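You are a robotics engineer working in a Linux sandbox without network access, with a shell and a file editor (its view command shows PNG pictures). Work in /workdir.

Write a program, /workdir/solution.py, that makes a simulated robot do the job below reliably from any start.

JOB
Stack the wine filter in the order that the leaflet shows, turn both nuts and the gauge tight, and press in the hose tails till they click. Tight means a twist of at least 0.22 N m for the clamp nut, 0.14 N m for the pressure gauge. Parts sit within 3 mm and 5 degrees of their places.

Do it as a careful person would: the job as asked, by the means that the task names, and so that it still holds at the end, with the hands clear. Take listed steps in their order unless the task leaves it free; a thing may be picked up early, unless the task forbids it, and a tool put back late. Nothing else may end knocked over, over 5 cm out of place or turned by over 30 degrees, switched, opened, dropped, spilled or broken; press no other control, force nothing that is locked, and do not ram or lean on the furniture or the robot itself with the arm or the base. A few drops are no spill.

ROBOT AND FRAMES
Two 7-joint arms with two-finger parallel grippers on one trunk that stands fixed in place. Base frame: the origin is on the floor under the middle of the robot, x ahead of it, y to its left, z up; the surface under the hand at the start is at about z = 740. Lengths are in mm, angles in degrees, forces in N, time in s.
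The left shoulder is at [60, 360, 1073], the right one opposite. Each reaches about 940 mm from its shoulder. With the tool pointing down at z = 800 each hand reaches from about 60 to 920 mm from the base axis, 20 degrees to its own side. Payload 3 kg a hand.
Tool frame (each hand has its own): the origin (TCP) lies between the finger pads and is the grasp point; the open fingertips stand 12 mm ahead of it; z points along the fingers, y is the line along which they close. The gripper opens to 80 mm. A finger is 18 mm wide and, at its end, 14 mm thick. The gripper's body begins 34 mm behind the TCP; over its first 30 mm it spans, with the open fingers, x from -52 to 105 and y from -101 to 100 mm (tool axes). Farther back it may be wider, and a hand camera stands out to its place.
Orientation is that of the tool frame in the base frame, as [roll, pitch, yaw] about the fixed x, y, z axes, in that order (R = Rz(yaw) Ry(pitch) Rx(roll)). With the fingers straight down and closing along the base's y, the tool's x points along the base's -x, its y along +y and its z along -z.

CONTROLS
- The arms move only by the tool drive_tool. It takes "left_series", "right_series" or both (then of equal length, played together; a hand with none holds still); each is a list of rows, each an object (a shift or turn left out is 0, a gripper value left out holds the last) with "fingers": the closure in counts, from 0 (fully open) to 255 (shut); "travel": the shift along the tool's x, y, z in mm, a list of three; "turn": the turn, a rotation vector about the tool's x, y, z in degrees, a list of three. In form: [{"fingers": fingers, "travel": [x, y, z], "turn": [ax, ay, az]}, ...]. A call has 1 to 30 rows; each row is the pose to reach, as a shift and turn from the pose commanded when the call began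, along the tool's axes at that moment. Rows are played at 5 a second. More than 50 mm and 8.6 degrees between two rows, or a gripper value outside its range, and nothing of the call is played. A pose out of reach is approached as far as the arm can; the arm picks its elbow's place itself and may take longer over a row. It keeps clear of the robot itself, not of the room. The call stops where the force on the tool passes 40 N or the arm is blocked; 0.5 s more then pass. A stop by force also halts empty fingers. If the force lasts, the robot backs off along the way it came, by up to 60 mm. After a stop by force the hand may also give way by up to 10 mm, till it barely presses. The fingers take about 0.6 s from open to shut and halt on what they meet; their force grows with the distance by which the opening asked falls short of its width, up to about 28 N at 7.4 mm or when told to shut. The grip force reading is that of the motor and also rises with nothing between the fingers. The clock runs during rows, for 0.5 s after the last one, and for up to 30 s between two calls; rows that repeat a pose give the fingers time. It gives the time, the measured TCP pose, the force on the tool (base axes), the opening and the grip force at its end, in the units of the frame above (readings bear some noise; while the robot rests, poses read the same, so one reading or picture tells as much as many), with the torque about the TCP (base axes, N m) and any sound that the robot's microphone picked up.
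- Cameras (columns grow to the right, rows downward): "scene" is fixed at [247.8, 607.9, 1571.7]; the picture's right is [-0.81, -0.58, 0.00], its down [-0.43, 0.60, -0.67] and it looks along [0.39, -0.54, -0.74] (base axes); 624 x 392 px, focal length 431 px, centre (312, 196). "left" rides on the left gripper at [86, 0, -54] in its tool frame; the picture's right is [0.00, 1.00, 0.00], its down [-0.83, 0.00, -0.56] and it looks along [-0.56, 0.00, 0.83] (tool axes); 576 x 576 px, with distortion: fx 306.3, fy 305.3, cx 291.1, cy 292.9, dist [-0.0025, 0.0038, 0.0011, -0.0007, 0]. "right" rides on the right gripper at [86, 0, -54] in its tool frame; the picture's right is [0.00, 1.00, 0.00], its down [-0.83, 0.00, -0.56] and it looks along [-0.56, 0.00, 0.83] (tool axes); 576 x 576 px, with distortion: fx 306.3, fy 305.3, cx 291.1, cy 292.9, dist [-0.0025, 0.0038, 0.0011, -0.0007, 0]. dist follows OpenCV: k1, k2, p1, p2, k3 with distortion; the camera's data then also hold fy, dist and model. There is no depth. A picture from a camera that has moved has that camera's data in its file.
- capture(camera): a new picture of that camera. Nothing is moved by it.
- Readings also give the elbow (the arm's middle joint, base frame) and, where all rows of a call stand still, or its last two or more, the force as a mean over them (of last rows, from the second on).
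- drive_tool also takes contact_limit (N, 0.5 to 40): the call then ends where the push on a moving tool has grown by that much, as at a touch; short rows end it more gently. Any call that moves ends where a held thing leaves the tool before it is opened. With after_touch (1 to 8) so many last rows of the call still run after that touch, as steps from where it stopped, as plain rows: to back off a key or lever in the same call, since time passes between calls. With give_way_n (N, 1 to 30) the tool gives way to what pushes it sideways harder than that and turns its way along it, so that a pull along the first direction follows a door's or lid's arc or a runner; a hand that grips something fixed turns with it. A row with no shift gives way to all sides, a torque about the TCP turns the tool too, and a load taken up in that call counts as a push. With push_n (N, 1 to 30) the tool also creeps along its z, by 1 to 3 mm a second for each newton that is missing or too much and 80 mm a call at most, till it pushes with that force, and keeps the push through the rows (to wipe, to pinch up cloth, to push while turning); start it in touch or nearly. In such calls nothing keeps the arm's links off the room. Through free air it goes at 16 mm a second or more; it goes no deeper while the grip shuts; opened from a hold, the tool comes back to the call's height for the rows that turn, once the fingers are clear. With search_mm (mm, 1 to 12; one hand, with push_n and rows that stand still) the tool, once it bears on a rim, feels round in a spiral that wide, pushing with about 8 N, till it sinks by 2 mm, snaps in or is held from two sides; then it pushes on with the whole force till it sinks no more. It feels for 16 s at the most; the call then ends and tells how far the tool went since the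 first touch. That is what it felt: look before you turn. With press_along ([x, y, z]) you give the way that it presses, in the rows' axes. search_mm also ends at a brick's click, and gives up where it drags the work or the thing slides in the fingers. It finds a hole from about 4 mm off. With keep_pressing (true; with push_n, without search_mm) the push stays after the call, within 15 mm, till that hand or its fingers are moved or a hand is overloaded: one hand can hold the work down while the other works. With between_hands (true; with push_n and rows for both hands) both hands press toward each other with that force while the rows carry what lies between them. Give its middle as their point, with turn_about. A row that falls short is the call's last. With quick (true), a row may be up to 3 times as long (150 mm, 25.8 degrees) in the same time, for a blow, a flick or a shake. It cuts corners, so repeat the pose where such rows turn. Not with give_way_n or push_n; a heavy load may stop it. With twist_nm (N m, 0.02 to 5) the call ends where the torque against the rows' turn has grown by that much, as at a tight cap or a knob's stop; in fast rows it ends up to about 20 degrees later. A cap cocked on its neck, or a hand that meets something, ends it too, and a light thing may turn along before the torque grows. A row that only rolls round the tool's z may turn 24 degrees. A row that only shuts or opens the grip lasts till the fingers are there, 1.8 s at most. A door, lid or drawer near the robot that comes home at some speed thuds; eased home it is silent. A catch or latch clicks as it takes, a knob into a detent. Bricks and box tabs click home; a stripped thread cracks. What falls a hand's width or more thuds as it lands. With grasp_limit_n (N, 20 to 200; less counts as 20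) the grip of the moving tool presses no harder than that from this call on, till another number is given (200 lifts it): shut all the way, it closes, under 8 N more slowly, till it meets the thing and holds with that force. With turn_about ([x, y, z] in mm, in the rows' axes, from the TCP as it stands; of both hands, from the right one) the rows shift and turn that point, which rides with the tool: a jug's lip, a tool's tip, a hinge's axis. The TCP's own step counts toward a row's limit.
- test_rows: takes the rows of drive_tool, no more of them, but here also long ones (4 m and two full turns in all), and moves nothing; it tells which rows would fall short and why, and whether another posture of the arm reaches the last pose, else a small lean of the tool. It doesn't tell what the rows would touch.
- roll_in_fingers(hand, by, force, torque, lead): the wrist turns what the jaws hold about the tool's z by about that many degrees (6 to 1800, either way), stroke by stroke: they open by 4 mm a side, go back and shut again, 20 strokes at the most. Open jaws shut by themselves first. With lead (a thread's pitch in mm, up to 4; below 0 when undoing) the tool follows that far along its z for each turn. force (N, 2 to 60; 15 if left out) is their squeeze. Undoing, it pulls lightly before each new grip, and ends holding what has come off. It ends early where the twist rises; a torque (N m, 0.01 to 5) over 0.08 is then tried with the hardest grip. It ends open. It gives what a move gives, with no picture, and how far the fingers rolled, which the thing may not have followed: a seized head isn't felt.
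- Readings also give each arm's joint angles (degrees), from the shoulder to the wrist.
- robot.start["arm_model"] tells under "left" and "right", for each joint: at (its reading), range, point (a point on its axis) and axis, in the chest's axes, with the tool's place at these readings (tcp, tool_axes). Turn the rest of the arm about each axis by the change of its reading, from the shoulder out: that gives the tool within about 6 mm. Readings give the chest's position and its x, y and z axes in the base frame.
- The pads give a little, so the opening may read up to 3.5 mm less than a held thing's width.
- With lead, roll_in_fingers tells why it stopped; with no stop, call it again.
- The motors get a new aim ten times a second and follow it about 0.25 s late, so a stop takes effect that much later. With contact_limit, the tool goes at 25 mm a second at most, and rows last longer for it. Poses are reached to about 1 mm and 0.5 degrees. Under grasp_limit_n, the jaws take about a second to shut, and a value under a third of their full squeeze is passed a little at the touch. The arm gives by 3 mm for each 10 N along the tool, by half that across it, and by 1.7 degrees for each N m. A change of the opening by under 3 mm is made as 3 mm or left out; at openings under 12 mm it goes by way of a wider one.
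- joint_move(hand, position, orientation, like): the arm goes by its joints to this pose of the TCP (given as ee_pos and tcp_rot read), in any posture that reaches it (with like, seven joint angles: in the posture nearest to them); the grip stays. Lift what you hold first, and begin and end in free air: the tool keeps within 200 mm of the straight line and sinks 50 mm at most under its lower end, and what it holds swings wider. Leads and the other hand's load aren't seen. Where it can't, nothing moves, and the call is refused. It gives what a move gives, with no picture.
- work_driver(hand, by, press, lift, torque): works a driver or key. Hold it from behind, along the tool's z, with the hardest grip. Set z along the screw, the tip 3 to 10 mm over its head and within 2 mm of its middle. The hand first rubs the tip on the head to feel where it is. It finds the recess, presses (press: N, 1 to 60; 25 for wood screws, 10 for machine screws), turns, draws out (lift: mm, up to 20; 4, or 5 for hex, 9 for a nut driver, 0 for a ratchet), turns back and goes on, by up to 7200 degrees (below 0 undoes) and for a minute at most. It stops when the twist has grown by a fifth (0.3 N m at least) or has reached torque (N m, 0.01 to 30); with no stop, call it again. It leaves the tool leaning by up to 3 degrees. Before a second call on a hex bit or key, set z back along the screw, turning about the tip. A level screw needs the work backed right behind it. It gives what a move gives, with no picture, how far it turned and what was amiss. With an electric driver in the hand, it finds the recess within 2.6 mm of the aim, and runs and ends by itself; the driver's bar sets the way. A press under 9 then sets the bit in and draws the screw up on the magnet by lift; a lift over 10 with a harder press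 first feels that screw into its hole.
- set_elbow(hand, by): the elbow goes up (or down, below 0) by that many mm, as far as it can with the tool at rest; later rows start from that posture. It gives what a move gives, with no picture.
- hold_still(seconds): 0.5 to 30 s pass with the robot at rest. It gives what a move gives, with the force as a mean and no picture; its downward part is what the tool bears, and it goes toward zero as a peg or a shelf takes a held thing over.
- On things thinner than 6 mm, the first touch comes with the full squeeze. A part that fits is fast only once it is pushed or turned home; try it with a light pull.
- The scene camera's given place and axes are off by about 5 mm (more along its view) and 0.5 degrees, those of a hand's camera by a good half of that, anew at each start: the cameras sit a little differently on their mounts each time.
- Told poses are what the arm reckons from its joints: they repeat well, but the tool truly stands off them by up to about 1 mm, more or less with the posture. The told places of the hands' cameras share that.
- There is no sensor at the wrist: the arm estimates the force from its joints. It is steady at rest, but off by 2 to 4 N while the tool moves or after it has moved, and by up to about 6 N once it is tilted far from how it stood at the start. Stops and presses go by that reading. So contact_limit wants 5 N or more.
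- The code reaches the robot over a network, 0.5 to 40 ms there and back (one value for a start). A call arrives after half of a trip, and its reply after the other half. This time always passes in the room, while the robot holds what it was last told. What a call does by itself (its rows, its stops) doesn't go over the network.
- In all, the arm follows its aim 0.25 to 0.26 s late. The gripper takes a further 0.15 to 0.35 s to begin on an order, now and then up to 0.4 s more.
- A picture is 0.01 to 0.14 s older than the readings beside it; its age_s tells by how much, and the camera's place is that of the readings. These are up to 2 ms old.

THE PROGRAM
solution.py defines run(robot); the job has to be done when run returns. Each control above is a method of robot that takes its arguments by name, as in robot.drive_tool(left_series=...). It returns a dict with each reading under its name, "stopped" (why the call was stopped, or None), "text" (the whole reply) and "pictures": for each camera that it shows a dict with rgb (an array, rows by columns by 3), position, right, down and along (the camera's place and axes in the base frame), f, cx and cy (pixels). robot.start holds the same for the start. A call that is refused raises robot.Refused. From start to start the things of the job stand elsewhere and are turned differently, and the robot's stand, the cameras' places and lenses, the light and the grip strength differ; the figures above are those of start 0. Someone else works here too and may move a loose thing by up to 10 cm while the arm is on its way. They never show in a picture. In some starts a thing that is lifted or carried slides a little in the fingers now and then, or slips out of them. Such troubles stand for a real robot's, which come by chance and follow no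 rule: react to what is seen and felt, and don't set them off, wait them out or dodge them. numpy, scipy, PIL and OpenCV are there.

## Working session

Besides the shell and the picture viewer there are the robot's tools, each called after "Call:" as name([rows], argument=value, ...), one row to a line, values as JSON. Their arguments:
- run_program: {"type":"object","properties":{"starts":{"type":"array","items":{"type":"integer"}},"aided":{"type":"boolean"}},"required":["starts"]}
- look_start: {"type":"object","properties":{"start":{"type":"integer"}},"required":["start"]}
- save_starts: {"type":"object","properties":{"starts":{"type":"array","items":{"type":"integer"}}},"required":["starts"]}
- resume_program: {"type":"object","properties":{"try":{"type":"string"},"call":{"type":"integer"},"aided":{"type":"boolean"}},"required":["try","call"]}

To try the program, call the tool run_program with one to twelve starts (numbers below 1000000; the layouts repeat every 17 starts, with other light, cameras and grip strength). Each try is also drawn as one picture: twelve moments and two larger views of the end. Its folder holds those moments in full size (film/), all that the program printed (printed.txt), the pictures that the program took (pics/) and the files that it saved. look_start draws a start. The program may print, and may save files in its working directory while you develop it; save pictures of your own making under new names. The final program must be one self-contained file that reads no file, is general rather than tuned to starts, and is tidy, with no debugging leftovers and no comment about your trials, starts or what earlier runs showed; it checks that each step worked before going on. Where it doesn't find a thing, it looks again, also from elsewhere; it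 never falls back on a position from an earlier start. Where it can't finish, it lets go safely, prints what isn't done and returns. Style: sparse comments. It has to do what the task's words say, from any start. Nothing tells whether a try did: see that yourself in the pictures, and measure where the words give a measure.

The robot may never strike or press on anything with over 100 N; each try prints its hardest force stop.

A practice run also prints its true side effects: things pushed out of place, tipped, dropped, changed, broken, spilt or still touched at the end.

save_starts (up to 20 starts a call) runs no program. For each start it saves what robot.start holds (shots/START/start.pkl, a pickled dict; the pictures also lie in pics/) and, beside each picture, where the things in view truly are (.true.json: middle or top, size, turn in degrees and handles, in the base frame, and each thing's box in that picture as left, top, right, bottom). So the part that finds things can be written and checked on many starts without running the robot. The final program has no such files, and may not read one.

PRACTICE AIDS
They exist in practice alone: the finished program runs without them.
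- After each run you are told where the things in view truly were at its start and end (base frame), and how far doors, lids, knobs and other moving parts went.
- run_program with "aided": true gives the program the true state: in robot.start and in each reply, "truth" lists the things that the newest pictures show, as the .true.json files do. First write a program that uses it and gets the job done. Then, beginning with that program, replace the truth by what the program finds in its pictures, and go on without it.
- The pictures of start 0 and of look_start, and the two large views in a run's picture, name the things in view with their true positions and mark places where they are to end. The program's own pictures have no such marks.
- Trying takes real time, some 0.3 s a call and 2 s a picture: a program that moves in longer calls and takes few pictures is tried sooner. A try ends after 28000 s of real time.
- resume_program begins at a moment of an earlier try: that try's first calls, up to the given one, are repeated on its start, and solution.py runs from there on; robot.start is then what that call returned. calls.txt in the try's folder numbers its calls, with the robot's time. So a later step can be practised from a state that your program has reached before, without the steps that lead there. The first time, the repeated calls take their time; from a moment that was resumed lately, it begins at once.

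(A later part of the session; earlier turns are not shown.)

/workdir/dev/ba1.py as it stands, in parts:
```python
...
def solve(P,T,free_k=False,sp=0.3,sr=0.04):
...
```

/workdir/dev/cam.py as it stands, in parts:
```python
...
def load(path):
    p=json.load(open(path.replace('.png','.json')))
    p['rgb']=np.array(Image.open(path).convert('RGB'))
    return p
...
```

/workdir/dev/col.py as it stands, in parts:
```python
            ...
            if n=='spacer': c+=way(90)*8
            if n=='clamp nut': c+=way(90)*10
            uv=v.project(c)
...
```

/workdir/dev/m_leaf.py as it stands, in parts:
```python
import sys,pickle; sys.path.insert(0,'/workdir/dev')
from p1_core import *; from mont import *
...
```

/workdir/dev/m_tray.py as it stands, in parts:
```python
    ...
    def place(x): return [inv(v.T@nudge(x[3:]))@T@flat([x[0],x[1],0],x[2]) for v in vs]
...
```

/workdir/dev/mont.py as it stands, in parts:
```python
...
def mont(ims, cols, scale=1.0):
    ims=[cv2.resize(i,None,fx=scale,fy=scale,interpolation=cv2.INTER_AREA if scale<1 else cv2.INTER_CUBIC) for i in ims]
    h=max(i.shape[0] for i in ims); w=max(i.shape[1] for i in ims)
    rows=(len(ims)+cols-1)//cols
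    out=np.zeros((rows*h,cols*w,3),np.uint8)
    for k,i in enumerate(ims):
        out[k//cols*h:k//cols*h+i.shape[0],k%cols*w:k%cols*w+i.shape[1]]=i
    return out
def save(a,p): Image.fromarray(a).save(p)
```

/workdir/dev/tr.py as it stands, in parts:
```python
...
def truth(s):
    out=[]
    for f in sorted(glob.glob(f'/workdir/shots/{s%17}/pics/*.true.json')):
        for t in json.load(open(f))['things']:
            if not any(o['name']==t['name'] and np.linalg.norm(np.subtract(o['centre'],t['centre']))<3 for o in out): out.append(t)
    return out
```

View /workdir/view/a.png

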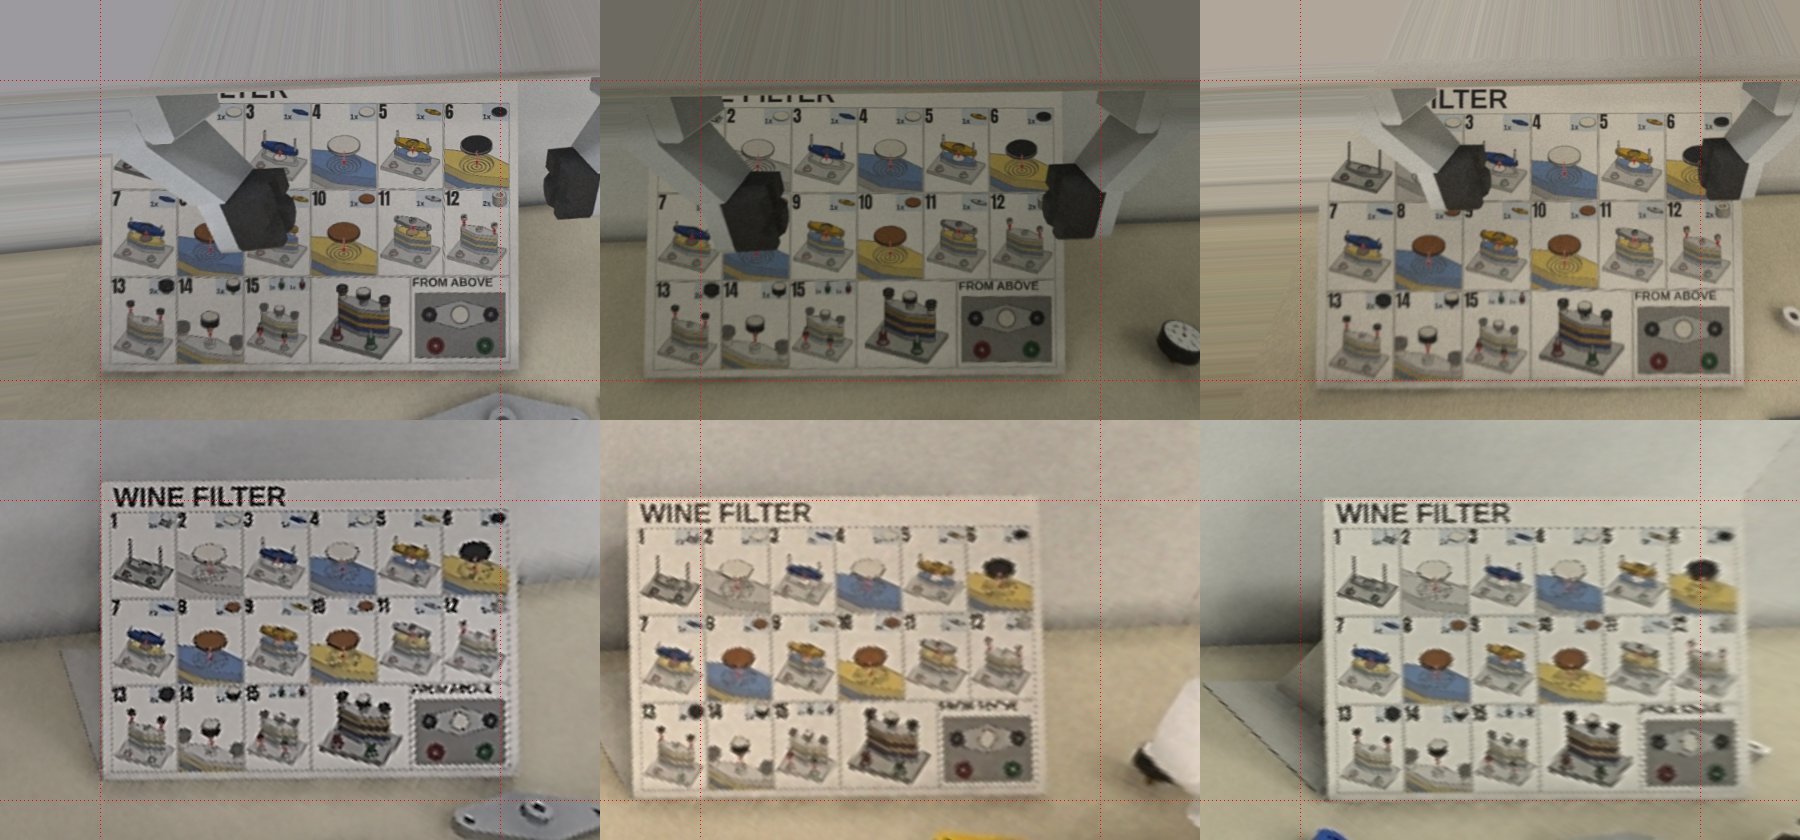

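```bash
cd /workdir && mkdir -p src && cat > src/a_core.py <<'E'
"""Assembles the wine filter.

Every thing is known by its shape and colours. It is found by its colours in the hand cameras' pictures and then
measured by laying its edges on those in the pictures. Each part is looked at before it is gripped, measured again in
the fingers, lowered till it touches, and looked at once more in its place.
"""
import cv2
import numpy as np
from scipy import ndimage
from scipy.spatial.transform import Rotation

TABLE = 740.0
UP = np.array([0.0, 0.0, 1.0])


# ---------------------------------------------------------------- geometry

def norm(v):
    return np.linalg.norm(v, axis=-1)


def unit(v):
    return v / (norm(v)[..., None] + 1e-12)


def turn(vec):
    return cv2.Rodrigues(np.radians(np.asarray(vec, float)))[0]


def turn_of(R):
    return Rotation.from_matrix(R[:3, :3]).as_rotvec(degrees=True)


def pose(p=(0, 0, 0), R=None):
    T = np.eye(4)
    T[:3, 3] = p
    if R is not None:
        T[:3, :3] = R
    return T


def flat(p, yaw=0.0):
    return pose(p, turn([0, 0, yaw]))


def inv(T):
    return pose(-T[:3, :3].T @ T[:3, 3], T[:3, :3].T)


def carry(T, P):
    return np.asarray(P, float) @ T[:3, :3].T + T[:3, 3]


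def shifted(T, d):
    return pose(T[:3, 3] + d, T[:3, :3])


def nudged(T, x, about=None):
    """T shifted by x[:3] and turned by x[3:], both along the outer frame's axes."""
    about = T[:3, 3] if about is None else about
    R = turn(x[3:6])
    return pose(about + x[:3] + R @ (T[:3, 3] - about), R @ T[:3, :3])


def heading(v):
    return np.degrees(np.arctan2(v[1], v[0]))


def way(angle):
    return np.array([np.cos(np.radians(angle)), np.sin(np.radians(angle)), 0.0])


def wrap(angle, period=360.0):
    return (angle + period / 2) % period - period / 2


def between(a, b):
    return np.degrees(np.arccos(np.clip(unit(a) @ unit(b), -1, 1)))


def apart(a, b):
    return np.hypot(a[0] - b[0], a[1] - b[1])


def aligning(a, b):
    return turn(unit(np.cross(a, b) + [1e-9, 0, 0]) * between(a, b))


def lattice(*axes):
    return np.stack(np.meshgrid(*axes, indexing="ij"), -1).reshape(-1, len(axes))


# ---------------------------------------------------------------- shapes

# Bounds of log brightness, red over green and yellow over blue, all against the table top.
PAINTS = {
    "table": ((-0.9, 0.3), (-0.035, 0.04), (-0.055, 0.08)),
    "white": ((-0.35, 0.8), (-0.09, 0.02), (-0.22, -0.06)),
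    "grey": ((-0.6, 0.7), (-0.11, 0.0), (-0.27, -0.08)),
    "steel": ((-1.3, 0.8), (-0.13, 0.03), (-0.3, -0.055)),
    "slate": ((-1.0, -0.33), (-0.14, -0.02), (-0.32, -0.11)),
    "black": ((-4.0, -0.85), (-0.25, 0.15), (-0.45, 0.12)),
    "hole": ((-4.0, -0.5), (-1.0, 1.0), (-1.5, 2.0)),
    "blue": ((-2.0, 0.1), (-0.85, -0.22), (-1.5, -0.5)),
    "yellow": ((-1.6, 0.2), (0.04, 0.33), (0.8, 2.3)),
    "brown": ((-1.4, -0.1), (0.19, 0.42), (0.26, 0.7)),
    "brass": ((-2.2, 0.3), (0.06, 0.5), (0.35, 2.3)),
    "red": ((-2.2, 0.0), (0.5, 1.8), (0.05, 1.0)),
    "green": ((-2.2, 0.0), (-1.4, -0.3), (-0.25, 0.5)),
}
PAINT_NUMBER = {name: i for i, name in enumerate(PAINTS)}


class Prism:
    """An upright solid; side gives the distance from its outline."""

    def __init__(self, side, lo, hi, paint):
        self.side, self.lo, self.hi, self.paint = side, np.array(lo, float), np.array(hi, float), paint

    def distance(self, X):
        side = self.side(X[:, 0], X[:, 1])
        cap = np.maximum(self.lo[2] - X[:, 2], X[:, 2] - self.hi[2])
        return np.minimum(np.maximum(side, cap), 0) + np.hypot(np.maximum(side, 0), np.maximum(cap, 0))


def cylinder(r, z0, z1, paint, at=(0, 0)):
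    return Prism(lambda x, y: np.hypot(x - at[0], y - at[1]) - r,
                 (at[0] - r, at[1] - r, z0), (at[0] + r, at[1] + r, z1), paint)


def block(xs, ys, zs, paint="grey"):
    def side(x, y):
        x, y = np.maximum(xs[0] - x, x - xs[1]), np.maximum(ys[0] - y, y - ys[1])
        return np.minimum(np.maximum(x, y), 0) + np.hypot(np.maximum(x, 0), np.maximum(y, 0))
    return Prism(side, *zip(xs, ys, zs), paint)


class Shape:
    """The solids, coloured spots and edges of a thing, in its own frame."""

    def __init__(self, *solids):
        self.solids, self.spots, self.curves, self.flanks = list(solids), [], [], []
        self.sides_seen = {}

    def curve(self, P, tangent, weight=1.0, dark=False):
        self.curves.append(np.c_[P, tangent, np.full(len(P), weight), np.full(len(P), dark)])

    def ring(self, r, z, at=(0, 0), n=40, **how):
        a = np.arange(n) * 2 * np.pi / n
        self.curve(np.c_[at[0] + r * np.cos(a), at[1] + r * np.sin(a), np.full(n, z)],
                   np.c_[-np.sin(a), np.cos(a), np.zeros(n)], **how)

    def line(self, a, b, n=24, **how):
        a, b = np.array(a, float), np.array(b, float)
        self.curve(a + np.linspace(0.06, 0.94, n)[:, None] * (b - a), np.tile(unit(b - a), (n, 1)), **how)

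    def rectangle(self, xs, ys, z, **how):
        for x, y in zip(xs, ys):
            self.line((x, ys[0], z), (x, ys[1], z), **how)
            self.line((xs[0], y, z), (xs[1], y, z), **how)

    def flank(self, r, z0, z1, at=(0, 0), weight=1.0):
        self.flanks.append((r, np.linspace(z0, z1, int(4 + (z1 - z0) ** 0.65))[1:-1], np.array(at, float), weight))

    def finish(self, step):
        """Spreads points over the surface, step apart."""
        self.lo = np.min([solid.lo for solid in self.solids], axis=0)
        self.hi = np.max([solid.hi for solid in self.solids], axis=0)
        self.middle = (self.lo + self.hi) / 2
        self.radius = norm(self.hi - self.lo) / 2
        found = []
        for solid in self.solids:
            counts = np.maximum(np.round((solid.hi - solid.lo) / step), 1).astype(int)
            X = lattice(*(lo + (hi - lo) * (np.arange(n + 2) - 0.5) / n for lo, hi, n in zip(solid.lo, solid.hi, counts)))
            d = solid.distance(X)
            X, d = X[(d > 0) & (d < step)], d[(d > 0) & (d < step)]
            normal = unit(np.stack([solid.distance(X + 0.01 * e) - d for e in np.eye(3)], 1))
            X = X - d[:, None] * normal
            found.append(np.c_[X, normal, np.full(len(X), PAINT_NUMBER[solid.paint])][self.distance(X + normal) > 0.3])
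        found = np.vstack(found)
        self.points, self.normals, self.paints = found[:, :3], found[:, 3:6], found[:, 6].astype(int)
        for spot in self.spots:
            self.paints[spot.distance(self.points) < 0.01] = PAINT_NUMBER[spot.paint]
        return self

    def distance(self, X):
        return np.min([solid.distance(X) for solid in self.solids], axis=0)

    def hides(self, P, eye, margin=-0.25):
        span, to = norm(eye - P), unit(eye - P)
        gone, hidden, live = np.full(len(P), 0.6), np.zeros(len(P), bool), np.arange(len(P))
        for step in range(40):
            if not len(live):
                break
            d = self.distance(P[live] + to[live] * gone[live, None])
            hidden[live[d < margin]] = True
            gone[live] += np.maximum(d - margin, 0.6 + 0.08 * step)
            live = live[(d >= margin) & (gone[live] < span[live] - 20)]
        return hidden

    def side_seen(self, eye):
        """The surface points that an eye sees, with weights that also give the lesser colours a say."""
        key = tuple(np.round(unit(eye - self.middle) * 5))
        if key not in self.sides_seen:
            facing = (unit(eye - self.points) * self.normals).sum(1)
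            seen = np.flatnonzero(facing > 0.15)
            seen = seen[~self.hides(self.points[seen], eye)]
            area = np.bincount(self.paints[seen], facing[seen])
            self.sides_seen[key] = seen, facing[seen] / np.sqrt(area[self.paints[seen]] + 3)
        return self.sides_seen[key]

    def edges(self, eye):
        rows = list(self.curves)
        for r, zs, at, weight in self.flanks:
            to = eye[:2] - at
            spread = np.arccos(min(1.0, r / (np.hypot(*to) + 1e-9)))
            for a in np.arctan2(to[1], to[0]) + np.array([-spread, spread]):
                row = np.tile([at[0] + r * np.cos(a), at[1] + r * np.sin(a), 0, 0, 0, 1, weight * (spread > 0.3), 0],
                              (len(zs), 1))
                row[:, 2] = zs
                rows.append(row)
        return np.vstack(rows)


E
cat > src/b_kit.py <<'E'
# ---------------------------------------------------------------- the kit

ROD_SPAN, ROD_TOP = 65.0, 139.0
DECK, FIRST_TOP, PORT_TOP = 17.3, 31.8, 30.7
DECK_X, DECK_Y = (-89.5, 44.7), (-94.0, 94.0)
PORTS = {"red tail": (-65.0, 52.0), "green tail": (-65.0, -52.0)}
WAIST, TIP = 29.0, 12.0
FACE_ANGLE = np.degrees(np.arcsin((WAIST - TIP) / ROD_SPAN))
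PLATE, RECESS, RECESS_RADIUS, GROOVES = 14.8, 4.5, 24.5, (7.47, 13.5, 19.5)
HEAD, BOSS, SPACER, SPIGOT, STEM = 14.3, 25.7, 15.8, 11.3, 9.0
TRAY_X, TRAY_Y, TRAY_TOP = (-120.5, 120.5), (-105.8, 105.8), 5.0
POSTS, POST_TOP = ((-86.5, -70), (-86.5, 0), (-86.5, 70), (-23.5, -35), (-23.5, 35)), 17.0
SOCKETS, SOCKET_TOP = ((96.8, -75), (96.8, 0), (96.8, 75)), 21.3


def lozenge(z0, z1, paint, bore=0.0, across=False):
    s, c = np.sin(np.radians(FACE_ANGLE)), np.cos(np.radians(FACE_ANGLE))

    def side(x, y):
        x, y = (np.abs(y), np.abs(x)) if across else (np.abs(x), np.abs(y))
        along, rho = x * c - y * s, np.hypot(x, y)
        d = np.where(along < 0, rho - WAIST, np.where(along > ROD_SPAN * c, np.hypot(x - ROD_SPAN, y) - TIP,
                                                      x * s + y * c - WAIST))
        return np.maximum(d, bore - rho) if bore else d
    half = (WAIST, ROD_SPAN + TIP) if across else (ROD_SPAN + TIP, WAIST)
    return Prism(side, (-half[0], -half[1], z0), (*half, z1), paint)


def turned_shape(*sections):
    shape = Shape()
    for r, z0, z1, paint, weight in sections:
        shape.solids.append(cylinder(r, z0, z1, paint))
        shape.flank(r, z0, z1, weight=weight)
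    return shape


def disc_shape(paint):
    shape = Shape(cylinder(23.5, 0, 4.5, paint))
    shape.ring(23.5, 4.3, n=64)
    shape.ring(23.5, 0.2, n=64, weight=0.6)
    return shape.finish(4)


def plate_shape(paint, head=False):
    top = HEAD if head else PLATE
    if head:
        shape = Shape(lozenge(0, top, paint), cylinder(11.9, 0, BOSS, paint))
        shape.spots.append(cylinder(5.3, BOSS - 1, BOSS, "hole"))
        shape.ring(11.9, BOSS, n=30)
        shape.ring(5.3, BOSS, n=20)
        shape.flank(11.9, top, BOSS)
    else:
        shape = Shape(lozenge(0, top - RECESS, paint), lozenge(top - RECESS, top, paint, RECESS_RADIUS))
        shape.ring(RECESS_RADIUS, top, weight=0.5)
        for r in GROOVES:
            shape.ring(r, top - RECESS + 0.3, n=30, dark=True)
    a = np.radians(np.r_[np.array([0.3, 0.9]) * FACE_ANGLE, np.full(12, FACE_ANGLE), np.linspace(26, 83, 5)])
    u = np.r_[0, 0, np.linspace(0.04, 0.96, 12), np.ones(5)]
    r = WAIST + u * (TIP - WAIST)
    for z, weight in ((top, 1.0), (0.2, 0.6)):
        for mirror in lattice((1, -1), (1, -1), (1,)):
            shape.curve(np.c_[u * ROD_SPAN + r * np.sin(a), r * np.cos(a), np.full(len(a), z)] * mirror,
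                        np.c_[np.cos(a), -np.sin(a), np.zeros(len(a))] * mirror, weight)
        for x in (-ROD_SPAN, ROD_SPAN):
            shape.ring(4.45, z, (x, 0), 16)
    return shape.finish(5)


def spacer_shape():
    shape = turned_shape((11, 0, SPACER, "white", 1))
    shape.spots.append(cylinder(4.3, 0, SPACER, "hole"))
    for z in (0.3, SPACER - 0.2):
        shape.ring(11, z)
        shape.ring(4.55, z, n=24)
    return shape.finish(2.2)


def nut_shape():
    shape = turned_shape((8.4, 0, 8.5, "brass", 1), (16, 8.5, 20, "black", 0.5))
    shape.spots.append(cylinder(4.5, 0, 20, "hole"))
    shape.ring(16, 19.8, weight=0.6)
    shape.ring(16, 8.8, weight=0.6)
    shape.ring(4.8, 20, n=24)
    shape.ring(8.4, 0, n=24)
    shape.ring(4.3, 0, n=16)
    return shape.finish(3)


def gauge_shape():
    shape = turned_shape((4.65, 0, STEM, "brass", 1), (8, STEM, 19, "brass", 0.4), (20, 19, 39, "black", 1))
    shape.spots.append(cylinder(17.5, 38, 39, "white"))
    shape.ring(20, 19.2, n=48)
    shape.ring(20, 38.4, n=48)
    shape.ring(3.7, 0, n=12)
    return shape.finish(3.5)


def tail_shape(paint):
    shape = turned_shape((5.6, 0, SPIGOT, "steel", 1), (10.8, SPIGOT, 29, paint, 1), (4.8, 29, 50, "steel", 0.7))
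    shape.ring(10.8, SPIGOT)
    shape.ring(10.8, 29)
    shape.ring(4.9, 0, n=14)
    shape.ring(4.1, 50, n=14)
    return shape.finish(2.5)


def base_shape():
    shape = Shape(block(DECK_X, DECK_Y, (0, DECK)), lozenge(DECK, FIRST_TOP - RECESS, "grey", across=True),
                  lozenge(DECK, FIRST_TOP, "grey", RECESS_RADIUS, across=True))
    shape.rectangle(DECK_X, DECK_Y, DECK + 0.3, weight=0.5)
    for r in GROOVES:
        shape.ring(r, FIRST_TOP - RECESS + 0.3, n=30, dark=True)
    for paint, port, y in zip(("red", "green"), PORTS.values(), (ROD_SPAN, -ROD_SPAN)):
        shape.solids += [cylinder(11.85, DECK, PORT_TOP, "steel", port), cylinder(4, DECK, ROD_TOP, "steel", (0, y))]
        shape.spots.append(cylinder(17.5, DECK - 1, DECK + 0.3, paint, port))
        shape.ring(17.75, DECK + 0.3, port)
        shape.ring(11.85, PORT_TOP - 0.4, port, 30, weight=0.5)
        shape.ring(5.9, PORT_TOP - 0.4, port, 20, weight=0.5)
        shape.flank(3.95, FIRST_TOP + 3, ROD_TOP - 2, (0, y), 0.6)
    return shape.finish(6)


def tray_shape():
    shape = Shape(block(TRAY_X, TRAY_Y, (0, TRAY_TOP), "slate"), *(cylinder(15, 0, POST_TOP, "slate", p) for p in POSTS))
    shape.rectangle(TRAY_X, TRAY_Y, TRAY_TOP, n=40)
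    for p in SOCKETS:
        shape.solids.append(cylinder(11.75, 0, SOCKET_TOP, "slate", p))
        shape.ring(11.75, SOCKET_TOP, p, 20, weight=0.5)
        shape.ring(5.7, SOCKET_TOP, p, 20)
    return shape.finish(10)


class Kind:
    """A sort of part: its shape, its main colour and that patch's radius, the ways in which it can rest (tilt of
    its axis, height of its middle), and the width and height at which it is gripped."""

    def __init__(self, name, count, shape, paint, patch, rests, width, grip):
        self.name, self.count, self.shape, self.paint, self.patch = name, count, shape, paint, patch
        self.rests, self.width, self.grip = rests, width, grip
        self.family = name.split()[-1]

    def resting(self, spot, rest, yaw):
        R = turn([0, 0, yaw]) @ turn([0, rest[0], 0])
        return pose(spot + rest[1] * UP - R @ self.shape.middle, R)


KINDS = {kind.name: kind for kind in (
    *(Kind(f"{c} disc", n, disc_shape(c), c, 23, [(0, 2.25)], 47, 13.7) for c, n in (("white", 2), ("black", 1), ("brown", 2))),
    *(Kind(f"{c} plate", 2, plate_shape(c), c, 29, [(0, PLATE / 2)], 58, 14.5) for c in ("blue", "yellow")),
    Kind("head plate", 1, plate_shape("grey", head=True), "grey", 29, [(0, BOSS / 2)], 58, 14.5),
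    Kind("spacer", 2, spacer_shape(), "white", 11, [(0, SPACER / 2), (90, 11)], 22, 15),
    Kind("nut", 2, nut_shape(), "black", 16, [(0, 10), (180, 10), (90, 16)], 33, 17),
    Kind("gauge", 1, gauge_shape(), "black", 20, [(0, 19.5), (180, 19.5), (90, 20)], 40, 32),
    *(Kind(f"{c} tail", 1, tail_shape(c), c, 10, [(90, 10.8), (0, 25)], 21.6, 26) for c in ("red", "green")))}
BASE, TRAY = base_shape(), tray_shape()

# The leaflet's x runs up the page and its y to the page's left, from the middle of its lower edge.
LEAFLET = Shape(block((0, 297), (-210, 210), (-4, 0), "steel"))
LEAFLET.rectangle((0, 297), (-210, 210), 0, n=40)
LEAFLET.finish(15)
LEAFLET_STANCE = pose((0, 0, 4), turn([0, -60, 0]))

FINGER = Shape(block((-9, 9), (0, 14), (-8, 12)), block((-10, 10), (5, 19), (-18, -8)),
               block((-11, 11), (10, 26), (-34, -18))).finish(3)
PALM = Shape(block((-20, 20), (-101, 101), (-112, -34)), block((-52, -32), (-16, 16), (-83, -46)),
             block((75, 104), (-12, 12), (-76, -48)), block((100, 112), (-12, 12), (-85, -60)),
             block((20, 55), (-6, 6), (-102, -80)), block((55, 85), (-6, 6), (-90, -68)),
             block((-32, 32), (-95, 105), (-150, -112)), cylinder(46, -260, -112, "grey")).finish(6)
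MOUNT = pose((86, 0, -54), turn([0, -34.15, 0]) @ turn([0, 0, 90]))


def hand_parts(tool, opening):
    return [(FINGER, tool @ flat((0, s * opening / 2, 0), 90 - 90 * s)) for s in (1, -1)] + [(PALM, tool)]


E
cat > src/c_see.py <<'E'
# ---------------------------------------------------------------- pictures

class View:
    """A hand camera's picture, with the tool's pose and the camera's pose on the tool."""

    def __init__(self, picture, tool, opening, camera):
        self.rgb = np.ascontiguousarray(picture["rgb"])
        self.soft = cv2.GaussianBlur(self.rgb.astype(np.float32), (0, 0), 0.7)
        self.focal = np.array([picture["f"], picture.get("fy", picture["f"])])
        self.centre = np.array([picture["cx"], picture["cy"]])
        self.dist = np.array(picture.get("dist", np.zeros(5)), float)
        self.size = np.array(self.rgb.shape[1::-1])
        self.tool, self.opening, self.camera = tool, opening, camera
        self.colours = self.open = None

    @property
    def T(self):
        return self.tool @ self.camera.mount

    def pixels(self, Q):
        depth = np.maximum(Q[..., 2], 1e-3)
        x, y = np.clip(Q[..., 0] / depth, -3, 3), np.clip(Q[..., 1] / depth, -3, 3)
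        k1, k2, p1, p2, k3 = self.dist
        r = x * x + y * y
        s = 1 + r * (k1 + r * (k2 + r * k3))
        return np.stack([x * s + 2 * p1 * x * y + p2 * (r + 2 * x * x),
                         y * s + 2 * p2 * x * y + p1 * (r + 2 * y * y)], -1) * self.focal + self.centre

    def project(self, P):
        return self.pixels(carry(inv(self.T), P))

    def meet(self, uv, z):
        """Where the ray through a pixel comes down to the height z."""
        T = self.T
        ray = T[:3, :3] @ np.r_[(uv - self.centre) / self.focal, 1]
        return T[:3, 3] + ray * (z - T[2, 3]) / min(ray[2], -0.05)

    def scale(self, P):
        return self.focal[0] / max(carry(inv(self.T), P)[2], 20)

    def inside(self, uv, border):
        return ((uv > border) & (uv < self.size - border)).all(-1)

    def at(self, uv):
        uv = np.clip(np.rint(uv).astype(int), 0, self.size - 1)
        return uv[..., 1], uv[..., 0]

    def blank(self, shape, T, margin=3):
        """Takes the pixels that a shape covers out of the open ones."""
        for solid in shape.solids:
            Q = carry(inv(self.T) @ T, lattice(*np.linspace(solid.lo, solid.hi, 7).T))
            if (Q[:, 2] > 15).any():
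                hull = cv2.convexHull(np.rint(self.pixels(Q[Q[:, 2] > 15])).astype(np.int32))
                cv2.fillConvexPoly(self.open, hull, 0)
                cv2.polylines(self.open, [hull], True, 0, 2 * margin + 1)

    def classify(self):
        """Works out how well each pixel agrees with each of the paints."""
        if self.colours is not None:
            return
        self.open = np.pad(np.ones(self.size[::-1] - 6, np.uint8), 3)
        for shape, T in hand_parts(self.tool, self.opening)[:2] + [(Shape(PALM.solids[0]), self.tool)]:
            self.blank(shape, T)
        r, g, b = cv2.split(np.log(cv2.GaussianBlur(self.soft, (0, 0), 0.6) + 4) - self.camera.table)
        light, ruddy, warm = (r + g + b) / 3, r - g, (r + g) / 2 - b
        bare = ((np.abs(ruddy) < 0.03) & (np.abs(warm) < 0.04) & (light > -0.6) & (self.open > 0)).astype(np.float32)
        around = [cv2.blur(cv2.blur(image, (91, 91)), (91, 91)) for image in (bare * light, bare)]
        light -= (around[0] - 0.001) / (around[1] + 0.01)
        self.colours = np.ones((len(PAINTS), *light.shape), np.float32)
        for agreement, bounds in zip(self.colours, PAINTS.values()):
            for value, (lo, hi), blur in zip((light, ruddy, warm), bounds, (0.2, 0.04, 0.04)):
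                np.minimum(agreement, 0.5 + np.minimum(value - lo, hi - value) / blur, out=agreement)
        np.maximum(self.colours, 0, out=self.colours)

    def patches(self, paint, least):
        """The middles and radii, in pixels, of the patches of a paint."""
        mask = ndimage.binary_fill_holes((self.colours[PAINT_NUMBER[paint]] > 0.5) & (self.open > 0))
        depth = cv2.GaussianBlur(cv2.distanceTransform(mask.astype(np.uint8), cv2.DIST_L2, 5), (0, 0), 1)
        rows, columns = np.nonzero((depth == cv2.dilate(depth, np.ones((9, 9)))) & (depth > least))
        found = []
        for i in np.argsort(-depth[rows, columns]):
            uv = np.array([columns[i], rows[i]], float)
            if all(apart(uv, other) > radius for other, radius in found):
                found.append((uv, depth[rows[i], columns[i]]))
        return found

    def likeness(self, shape, T, paint, shifts=np.zeros((1, 3))):
        """For each shift of the shape: how well the colours agree with it, less the share of the pixels just round
        it that have its main colour too; and how much of it is in the open."""
        seen, weight = shape.side_seen(carry(inv(T), self.T[:3, 3]))
        uv, middle = self.project(carry(T, shape.points[seen])), carry(T, shape.middle)
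        hull = cv2.convexHull(uv.astype(np.float32))[:, 0]
        hull = np.vstack([hull, hull[:1]])
        run = np.r_[0, np.cumsum(norm(np.diff(hull, axis=0)))]
        halo = np.stack([np.interp(np.linspace(0, run[-1], 40, endpoint=False), run, c) for c in hull.T], 1)
        out = unit(np.roll(halo, -1, 0) - np.roll(halo, 1, 0))[:, ::-1] * [1, -1]
        halo = halo + out * np.sign(((halo - uv.mean(0)) * out).sum()) * (2 + 3 * self.scale(middle))
        slide = (self.project(middle + shifts) - self.project(middle))[:, None]
        within, round_it = self.at(uv + slide), self.at(halo + slide)
        known = self.open[within] * weight
        agreement = (self.colours[(shape.paints[seen], *within)] * known).sum(1) / (known.sum(1) + 1e-6)
        spill = (self.colours[PAINT_NUMBER[paint]][round_it] * self.open[round_it]).sum(1)
        return agreement - 0.8 * spill / (self.open[round_it].sum(1) + 1.0), known.sum(1) / weight.sum()

    def edge_offsets(self, uv, normal, dark, reach):
        """How far along each normal the nearest edge (or dark line) lies, and its strength."""
        s = np.arange(-reach - 2.0, reach + 2.1, 0.5)
        line = uv[:, None] + s[:, None] * normal[:, None]
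        aside = (normal[:, ::-1] * [-1.1, 1.1])[:, None]
        c = sum(cv2.remap(self.soft, (line + k * aside).astype(np.float32), None, cv2.INTER_CUBIC,
                          borderMode=cv2.BORDER_REPLICATE) for k in (-1, 0, 1)) / 3
        grey = c.mean(2)
        step = np.sqrt(((c[:, 5:-3] - c[:, 3:-5]) ** 2).mean(2))
        valley = np.maximum(grey[:, 1:-7] + grey[:, 7:-1] - 2 * grey[:, 4:-4], 0) / 2
        strength = np.where(dark[:, None], valley, step) * 10 / np.sqrt(np.abs(grey).mean(1, keepdims=True) + 10)
        offsets, before, mid, after = s[5:-5], strength[:, :-2], strength[:, 1:-1], strength[:, 2:]
        merit = np.where((mid >= before) & (mid > after), np.sqrt(mid) * np.exp(-(offsets / reach) ** 2), 0)
        i, k = np.arange(len(mid)), merit.argmax(1)
        a, b, c = before[i, k], mid[i, k], after[i, k]
        fine = np.clip(0.25 * (a - c) / np.minimum(a - 2 * b + c, -1e-6), -0.25, 0.25)
        return offsets[k] + fine, np.where(merit[i, k] > 0, b, 0)

    def visible_edges(self, shape, T, blockers):
        """T and the blockers' poses are in the base frame."""
        eye = self.T[:3, 3]
        E = shape.edges(carry(inv(T), eye))
        E = E[self.inside(self.project(carry(T, E[:, :3])), 8) & (E[:, 6] > 0)]
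        E = E[~shape.hides(E[:, :3], carry(inv(T), eye))]
        for other, at in [*hand_parts(self.tool, self.opening)[:2], (Shape(PALM.solids[0]), self.tool), *blockers]:
            E = E[~other.hides(carry(inv(at) @ T, E[:, :3]), carry(inv(at), eye), 0.9)]
        return E


def fit_edges(sights, place, spread, reaches):
    """Finds the numbers x, of prior spread as given, that lay the shapes' edges on those in the pictures.

    sights holds (view, shape, blockers); place(x) gives each shape's pose in its camera's frame.
    Returns x and, for each sight, the share of its edges that were met.
    """
    spread = np.asarray(spread, float)
    x = np.zeros(len(spread))

    def misses(x):
        return np.concatenate([((sight[0].pixels(carry(T, P)) - goal) * normal).sum(1)
                               for sight, T, (P, goal, normal, _) in zip(sights, place(x), marks)])

    for number, reach in enumerate(reaches):
        if number % 2 == 0:
            edges = [view.visible_edges(shape, view.T @ T, blockers) for (view, shape, blockers), T in zip(sights, place(x))]
        marks = []
        for (view, _, _), T, E in zip(sights, place(x), edges):
            uv = view.pixels(carry(T, E[:, :3]))
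            normal = unit(view.pixels(carry(T, E[:, :3] + 0.1 * E[:, 3:6])) - uv)[:, ::-1] * [-1, 1]
            offset, strength = view.edge_offsets(uv, normal, E[:, 7] > 0, reach) if len(E) else np.zeros((2, 0))
            marks.append((E[:, :3], uv + offset[:, None] * normal, normal, E[:, 6] * np.clip((strength - 1.5) / 6, 0, 1)))
        trust = np.concatenate([mark[3] for mark in marks])
        miss = misses(x)
        J = np.stack([(misses(x + 0.01 * e) - miss) / 0.01 for e in np.eye(len(x))], 1)
        step = np.zeros(len(x))
        for scale in np.geomspace(0.6 * reach, max(0.45, 0.2 * reach), 6):
            w = trust / (1 + ((miss + J @ step) / scale) ** 2) ** 2
            step = -np.linalg.solve(J.T @ (w[:, None] * J) + np.diag(spread ** -2), J.T @ (w * miss) + x / spread ** 2)
        x = x + step
    met = np.split(trust * np.exp(-misses(x) ** 2), np.cumsum([len(E) for E in edges])[:-1])
    return x, [m.sum() / max(E[:, 6].sum(), 20) for m, E in zip(met, edges)]


def measure(views, shape, T, spread, blockers=(), reaches=(5, 3, 2, 1.5), axes=np.eye(4)):
    """The shape's pose near T, and the share of its edges met in each view; spread is along the given axes."""
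    start, middle = inv(axes) @ T, carry(inv(axes) @ T, shape.middle)
    cameras = [inv(view.T) @ axes for view in views]
    x, met = fit_edges([(view, shape, blockers) for view in views],
                       lambda x: [camera @ nudged(start, x, middle) for camera in cameras], spread, reaches)
    return axes @ nudged(start, x, middle), met


class Camera:
    """What is learnt about a hand's camera: its pose on the tool and the log colour that the table has for it."""

    def __init__(self):
        self.mount, self.table = MOUNT, None

    def balance(self, views):
        spots = lattice(np.arange(350, 800, 10), np.arange(-550, 550, 10), [TABLE])
        seen = []
        for view in views:
            uv = view.project(spots)
            seen.append(np.log(view.soft[view.at(uv[view.inside(uv, 10) & (uv[:, 1] < 0.64 * view.size[1])])] + 4))
        seen = np.vstack(seen)
        tint = seen - seen.mean(1, keepdims=True)
        usual = np.median(tint, axis=0)
        for limit in (0.08, 0.04, 0.03):
            bare = norm(tint - usual) < limit
            usual = np.median(tint[bare], axis=0)
        self.table = (usual + np.median(seen[bare].mean(1))).astype(np.float32)


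E
cat > src/d_world.py <<'E'
# ---------------------------------------------------------------- the table top

ON_A_SURFACE = (6, 6, 0.7, 0.4, 0.4, 6)
ROUGHLY_LEVEL = (6, 6, 2.5, 3, 3, 8)


class Thing:
    def __init__(self, kind, T, merit=0.0):
        self.kind, self.T, self.merit = kind, T, merit

    @property
    def middle(self):
        return carry(self.T, self.kind.shape.middle)


def within(p, xs, ys):
    return xs[0] < p[0] < xs[1] and ys[0] < p[1] < ys[1]


class World:
    """Where things are. The built parts' poses are in the frame of the filter's base."""

    def __init__(self):
        self.base = self.tray = self.leaflet = None
        self.loose, self.built = [], []

    def filter_parts(self):
        return [(BASE, self.base)] + [(thing.kind.shape, self.base @ thing.T) for thing in self.built]

    def obstacles(self, without=None):
        found = [(shape, T) for shape, T in ((TRAY, self.tray), (LEAFLET, self.leaflet)) if T is not None]
        found += [] if self.base is None else self.filter_parts()
        return found + [(thing.kind.shape, thing.T) for thing in self.loose if thing is not without]

    def floors(self, p, kind):
        """The heights of what a part above p may be resting on."""
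        if self.base is not None and within(carry(inv(self.base), p), DECK_X, DECK_Y):
            return [TABLE + DECK]
        q = np.full(3, np.inf) if self.tray is None else carry(inv(self.tray), p)
        if kind.family == "disc" and min(apart(q, post) for post in POSTS) < 18:
            return [TABLE + POST_TOP]
        return [TABLE + TRAY_TOP * within(q, TRAY_X, TRAY_Y)]

    def prepare(self, view):
        view.classify()
        if self.leaflet is not None:
            view.blank(LEAFLET, self.leaflet, 4)

    def find_leaflet(self, views):
        on_page = carry(LEAFLET_STANCE, lattice((8, 30, 70, 110), np.linspace(-200, 200, 11), [0]))
        beside = np.vstack([lattice((-8, -20), np.linspace(-200, 200, 11), [0]),
                            carry(LEAFLET_STANCE, lattice((0, 25, 50, 75), (-240, -220, 220, 240), [0]))])

        def merit(options):
            a, table = np.radians(options[:, 2:]), []
            for P in (on_page, beside):
                X = np.stack([options[:, :1] + P[:, 0] * np.cos(a) - P[:, 1] * np.sin(a),
                              options[:, 1:2] + P[:, 0] * np.sin(a) + P[:, 1] * np.cos(a), TABLE + P[:, 2] + 0 * a], -1)
                pixels = [view.at(view.project(X)) for view in views]
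                known = sum(view.open[at].sum(1) for view, at in zip(views, pixels))
                bare = sum((view.colours[0][at] * view.open[at]).sum(1) for view, at in zip(views, pixels))
                table.append((bare + 15) / (known + 30))
            return table[1] - table[0]

        options = lattice(np.arange(660, 1000, 15.0), np.arange(-300, 420, 30.0), np.arange(-24, 25, 4.0))
        for step in (6.0, 2.0):
            best = options[merit(options).argmax()]
            options = best + step * lattice(*[np.arange(-3, 4)] * 3) * [1, 2, 0.25]
        if merit(best[None])[0] > 0.45:
            self.leaflet = flat((*best[:2], TABLE), best[2]) @ LEAFLET_STANCE

    def find_tray(self, views):
        found = []
        for view in views:
            for uv, radius in view.patches("slate", 15)[:2]:
                p = view.meet(uv, TABLE)
                for yaws, step in ((np.arange(-30, 31, 10), 18), (np.arange(-6, 7, 3), 4)):
                    shifts = step * lattice(np.arange(-6, 7), np.arange(-6, 7), [0])
                    yaws = yaws if step > 10 else yaws + yaw
                    agreement, share = np.stack([view.likeness(TRAY, flat(p, y), "slate", shifts) for y in yaws], 1)
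                    i, k = np.unravel_index((agreement * np.minimum(share, 0.9)).argmax(), share.shape)
                    p, yaw = p + shifts[k], yaws[i]
                T, met = measure(views, TRAY, flat(p, yaw), (10, 10, 0.5, 0.1, 0.1, 4), reaches=(12, 8, 5, 3))
                found.append((np.sort(met)[-2:].mean(), len(found), T))
        if found and max(found)[0] > 0.2:
            self.tray = max(found)[2]

    def find_base(self, views):
        """Goes by the two coloured rings round the ports."""
        found = []
        for view in views:
            rings = []
            for paint in ("red", "green"):
                mask = ((view.colours[PAINT_NUMBER[paint]] > 0.5) & (view.open > 0)).astype(np.uint8)
                outlines = cv2.findContours(cv2.dilate(mask, np.ones((3, 3))), cv2.RETR_EXTERNAL, cv2.CHAIN_APPROX_NONE)[0]
                rings.append([view.meet(np.array(cv2.minEnclosingCircle(o)[0]), TABLE + DECK) for o in outlines if len(o) > 25])
            for red, green in ((r, g) for r in rings[0] for g in rings[1] if 85 < apart(r, g) < 125):
                yaw = heading(red - green) - 90
                T = flat((red + green) / 2 - DECK * UP - way(yaw) * PORTS["red tail"][0], yaw)
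                T, met = measure([view], BASE, T, ON_A_SURFACE, [(t.kind.shape, T @ t.T) for t in self.built], (7, 5, 3, 2, 1.5))
                found.append((met[0], len(found), T))
        if found and max(found)[0] > 0.3:
            self.base = max(found)[2]
            return True
        return False

    def sight(self, view, kind, uv):
        """The best guess at a part of this kind round a pixel."""
        best = (-np.inf, None)
        shifts = lattice(*[np.linspace(-0.8, 0.8, 9) * kind.patch] * 2, [0])
        for rest in kind.rests:
            p = view.meet(uv, TABLE + rest[1])
            for _ in range(2):
                floor = self.floors(p, kind)[0]
                p = view.meet(uv, floor + rest[1])
            spot = np.r_[p[:2], floor]
            round_one = rest[0] % 180 == 0 and kind.family != "plate"
            for yaw in [0] if round_one else np.arange(0, 180, 7.5) if kind.family == "plate" else np.arange(0, 360, 15):
                agreement, share = view.likeness(kind.shape, kind.resting(spot, rest, yaw), kind.paint, shifts)
                merit = agreement * np.minimum(share / 0.85, 1) - 0.04 * (rest is not kind.rests[0])
                if merit.max() > best[0]:
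                    best = (merit.max(), kind.resting(spot + shifts[merit.argmax()], rest, yaw))
        return best

    def sightings(self, view, kinds):
        self.prepare(view)
        found = []
        for kind in kinds:
            for uv, radius in view.patches(kind.paint, 2.5):
                p = view.meet(uv, TABLE + 10)
                if not (0.4 < radius / view.scale(p) / kind.patch < 1.7 and within(p, (150, 1000), (-800, 900))):
                    continue
                merit, T = self.sight(view, kind, uv)
                if merit > 0.4:
                    T, met = measure([view], kind.shape, T, ROUGHLY_LEVEL)
                    agreement, share = view.likeness(kind.shape, T, kind.paint)
                    if share[0] > 0.6 and agreement[0] > 0.45 and met[0] > 0.15:
                        found.append(Thing(kind, T, (agreement[0] + met[0]) * min(1, 0.4 + 0.6 * share[0])))
        return found

    def take_in(self, sightings):
        """Keeps the best sightings that leave room for one another, as many of each kind as are still loose."""
        self.loose = []
        for thing in sorted(sightings, key=lambda t: -t.merit):
            middle = thing.middle[None]
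            if any(shape.distance(carry(inv(T), middle))[0] < 0.3 * thing.kind.patch * (shape is not TRAY) - 4 * (shape is TRAY) and not (thing.kind.family == "disc" and shape is TRAY)
                   for shape, T in self.obstacles()):
                continue
            if sum(other.kind is thing.kind for other in self.loose + self.built) < thing.kind.count:
                self.loose.append(thing)


E
cat > dev/S.py <<'E'
import glob,sys,types
src=''.join(open(f).read() for f in sorted(glob.glob('/workdir/src/[a-y]_*.py')))
open('/workdir/dev/_s.py','w').write(src)
from _s import *
np.set_printoptions(precision=2,suppress=True,linewidth=170)
E
cat > dev/t_find.py <<'E'
import sys,pickle,time; sys.path.insert(0,'/workdir/dev')
t0=time.time()
from S import *; from tr import truth; from mont import *
print('import',time.time()-t0, len(PALM.points),len(FINGER.points),[len(k.shape.points) for k in KINDS.values()],len(BASE.points),len(TRAY.points))
NAME={'clamp nut':'nut','pressure gauge':'gauge'}
def draw(v,items):
    im=v.rgb.copy()
    if v.open is not None: im[v.open==0]//=2
    for sh,T in items:
        for q in v.project(carry(T,v.visible_edges(sh,T,[])[:,:3])): cv2.circle(im,(int(q[0]*16),int(q[1]*16)),10,(255,0,255),-1,cv2.LINE_AA,4)
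    return im
for s in map(int,sys.argv[1:]):
    st,log=pickle.load(open(glob.glob(f'runs/01[01]_start{s}/log.pkl')[0],'rb')); cams={k:Camera() for k in ('left','right')}
    vs=[View(l['pic'],l['T'],80,cams[l['side']]) for l in log]; t=[time.time()]
    for c in cams.values(): c.balance([v for v in vs if v.camera is c])
    W=World()
    for v in vs: v.classify()
    t.append(time.time()); W.find_leaflet(vs); t.append(time.time())
    for v in vs: W.prepare(v)
    W.find_tray(vs); t.append(time.time()); W.find_base(vs); t.append(time.time())
    al=[x for v in vs for x in W.sightings(v,KINDS.values())]; t.append(time.time()); W.take_in(al)
    f=lambda T: None if T is None else (T[:3,3].round().tolist(),round(heading(T[:3,0]),1))
    print('==',s,np.diff(t).round(1),'leaf',f(W.leaflet),'tray',f(W.tray),'base',f(W.base),len(W.loose))
    tr=truth(s); used=[]
    for x in tr:
        n=NAME.get(x['name'],x['name'].replace(' filter','').replace(' hose',''))
        c=[o for o in W.loose if o.kind.name==n and apart(o.middle,x['centre'])<25]
        if not c: print('  MISS',n,x['centre'],[(o.kind.name,round(o.merit,2)) for o in al if apart(o.middle,x['centre'])<25]); continue
        o=c[0]; used.append(o); e=o.middle-x['centre']; tl=between(o.T[:3,2],UP)
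        if norm(e)>6 or abs(tl-x['tilt'])>8 or o.merit<1.1: print('  off',n,e,round(tl),x['tilt'],round(o.merit,2))
    for o in W.loose:
        if o not in used and o.kind.name!='green tail': print('  extra',o.kind.name,o.middle,round(o.merit,2))
    bad=sorted([(round(o.merit,2),o.kind.name,o.middle.round().tolist()) for o in al if not any(k.kind is o.kind and apart(k.middle,o.middle)<20 for k in W.loose)])[::-1]
    print('  rejected',bad[:4])
    save(mont([draw(v,W.obstacles()) for v in vs],3),'view/a.png')
E
python dev/t_find.py 0 1 2
```

```text
import 0.346649169921875 4329 646 [340, 340, 340, 1034, 1034, 946, 448, 521, 610, 624, 624] 2591 1628
== 0 [0.3 0.3 0.7 0.1 4.9] leaf ([879.0, -12.0, 744.0], np.float64(-6.5)) tray ([691.0, -385.0, 740.0], np.float64(-0.1)) base ([663.0, -51.0, 740.0], np.float64(-0.2)) 17
  MISS spacer [854.0, -355.0, 748.0] [('spacer', np.float64(1.11)), ('spacer', np.float64(1.06)), ('spacer', np.float64(0.94))]
  extra spacer [666.47  92.77 750.88] 1.16
  rejected [(np.float64(1.15), 'nut', [749.0, -527.0, 750.0]), (np.float64(1.11), 'spacer', [851.0, -355.0, 750.0]), (np.float64(1.06), 'spacer', [856.0, -356.0, 751.0]), (np.float64(1.01), 'spacer', [805.0, -129.0, 751.0])]
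== 1 [0.2 0.3 1.3 0.1 5.4] leaf ([825.0, 180.0, 744.0], np.float64(-5.5)) tray ([641.0, -133.0, 738.0], np.float64(0.0)) base ([610.0, 201.0, 740.0], np.float64(-0.1)) 17
  MISS spacer [716.0, 273.0, 748.0] [('spacer', np.float64(0.87)), ('spacer', np.float64(0.95)), ('spacer', np.float64(0.89)), ('spacer', np.float64(1.09)), ('spacer', np.float64(1.02))]
  MISS spacer [889.0, -91.0, 748.0] [('spacer', np.float64(0.94)), ('spacer', np.float64(1.04)), ('spacer', np.float64(1.08))]
  extra spacer [647.8  290.15 768.55] 1.28
  extra spacer [726.77 134.26 750.96] 1.28
  rejected [(np.float64(1.18), 'spacer', [727.0, 106.0, 751.0]), (np.float64(1.17), 'spacer', [676.0, 161.0, 751.0]), (np.float64(1.09), 'spacer', [710.0, 273.0, 751.0]), (np.float64(1.08), 'spacer', [885.0, -88.0, 750.0])]
== 2 [0.1 0.3 1.  0.1 5.4] leaf ([885.0, 252.0, 744.0], np.float64(-3.0)) tray ([686.0, -185.0, 740.0], np.float64(-0.0)) base ([659.0, 151.0, 740.0], np.float64(-0.1)) 16
  MISS spacer [489.0, -251.0, 748.0] [('spacer', np.float64(1.01)), ('spacer', np.float64(1.14))]
  MISS gauge [883.0, -78.0, 759.0] [('nut', np.float64(0.76)), ('white disc', np.float64(1.27)), ('spacer', np.float64(1.18)), ('nut', np.float64(0.92)), ('nut', np.float64(0.84))]
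  extra spacer [912.6  -85.92 750.72] 1.19
  rejected [(np.float64(1.27), 'white disc', [907.0, -71.0, 741.0]), (np.float64(1.18), 'spacer', [895.0, -66.0, 751.0]), (np.float64(1.17), 'white disc', [924.0, -74.0, 741.0]), (np.float64(1.14), 'spacer', [483.0, -252.0, 751.0])]
```

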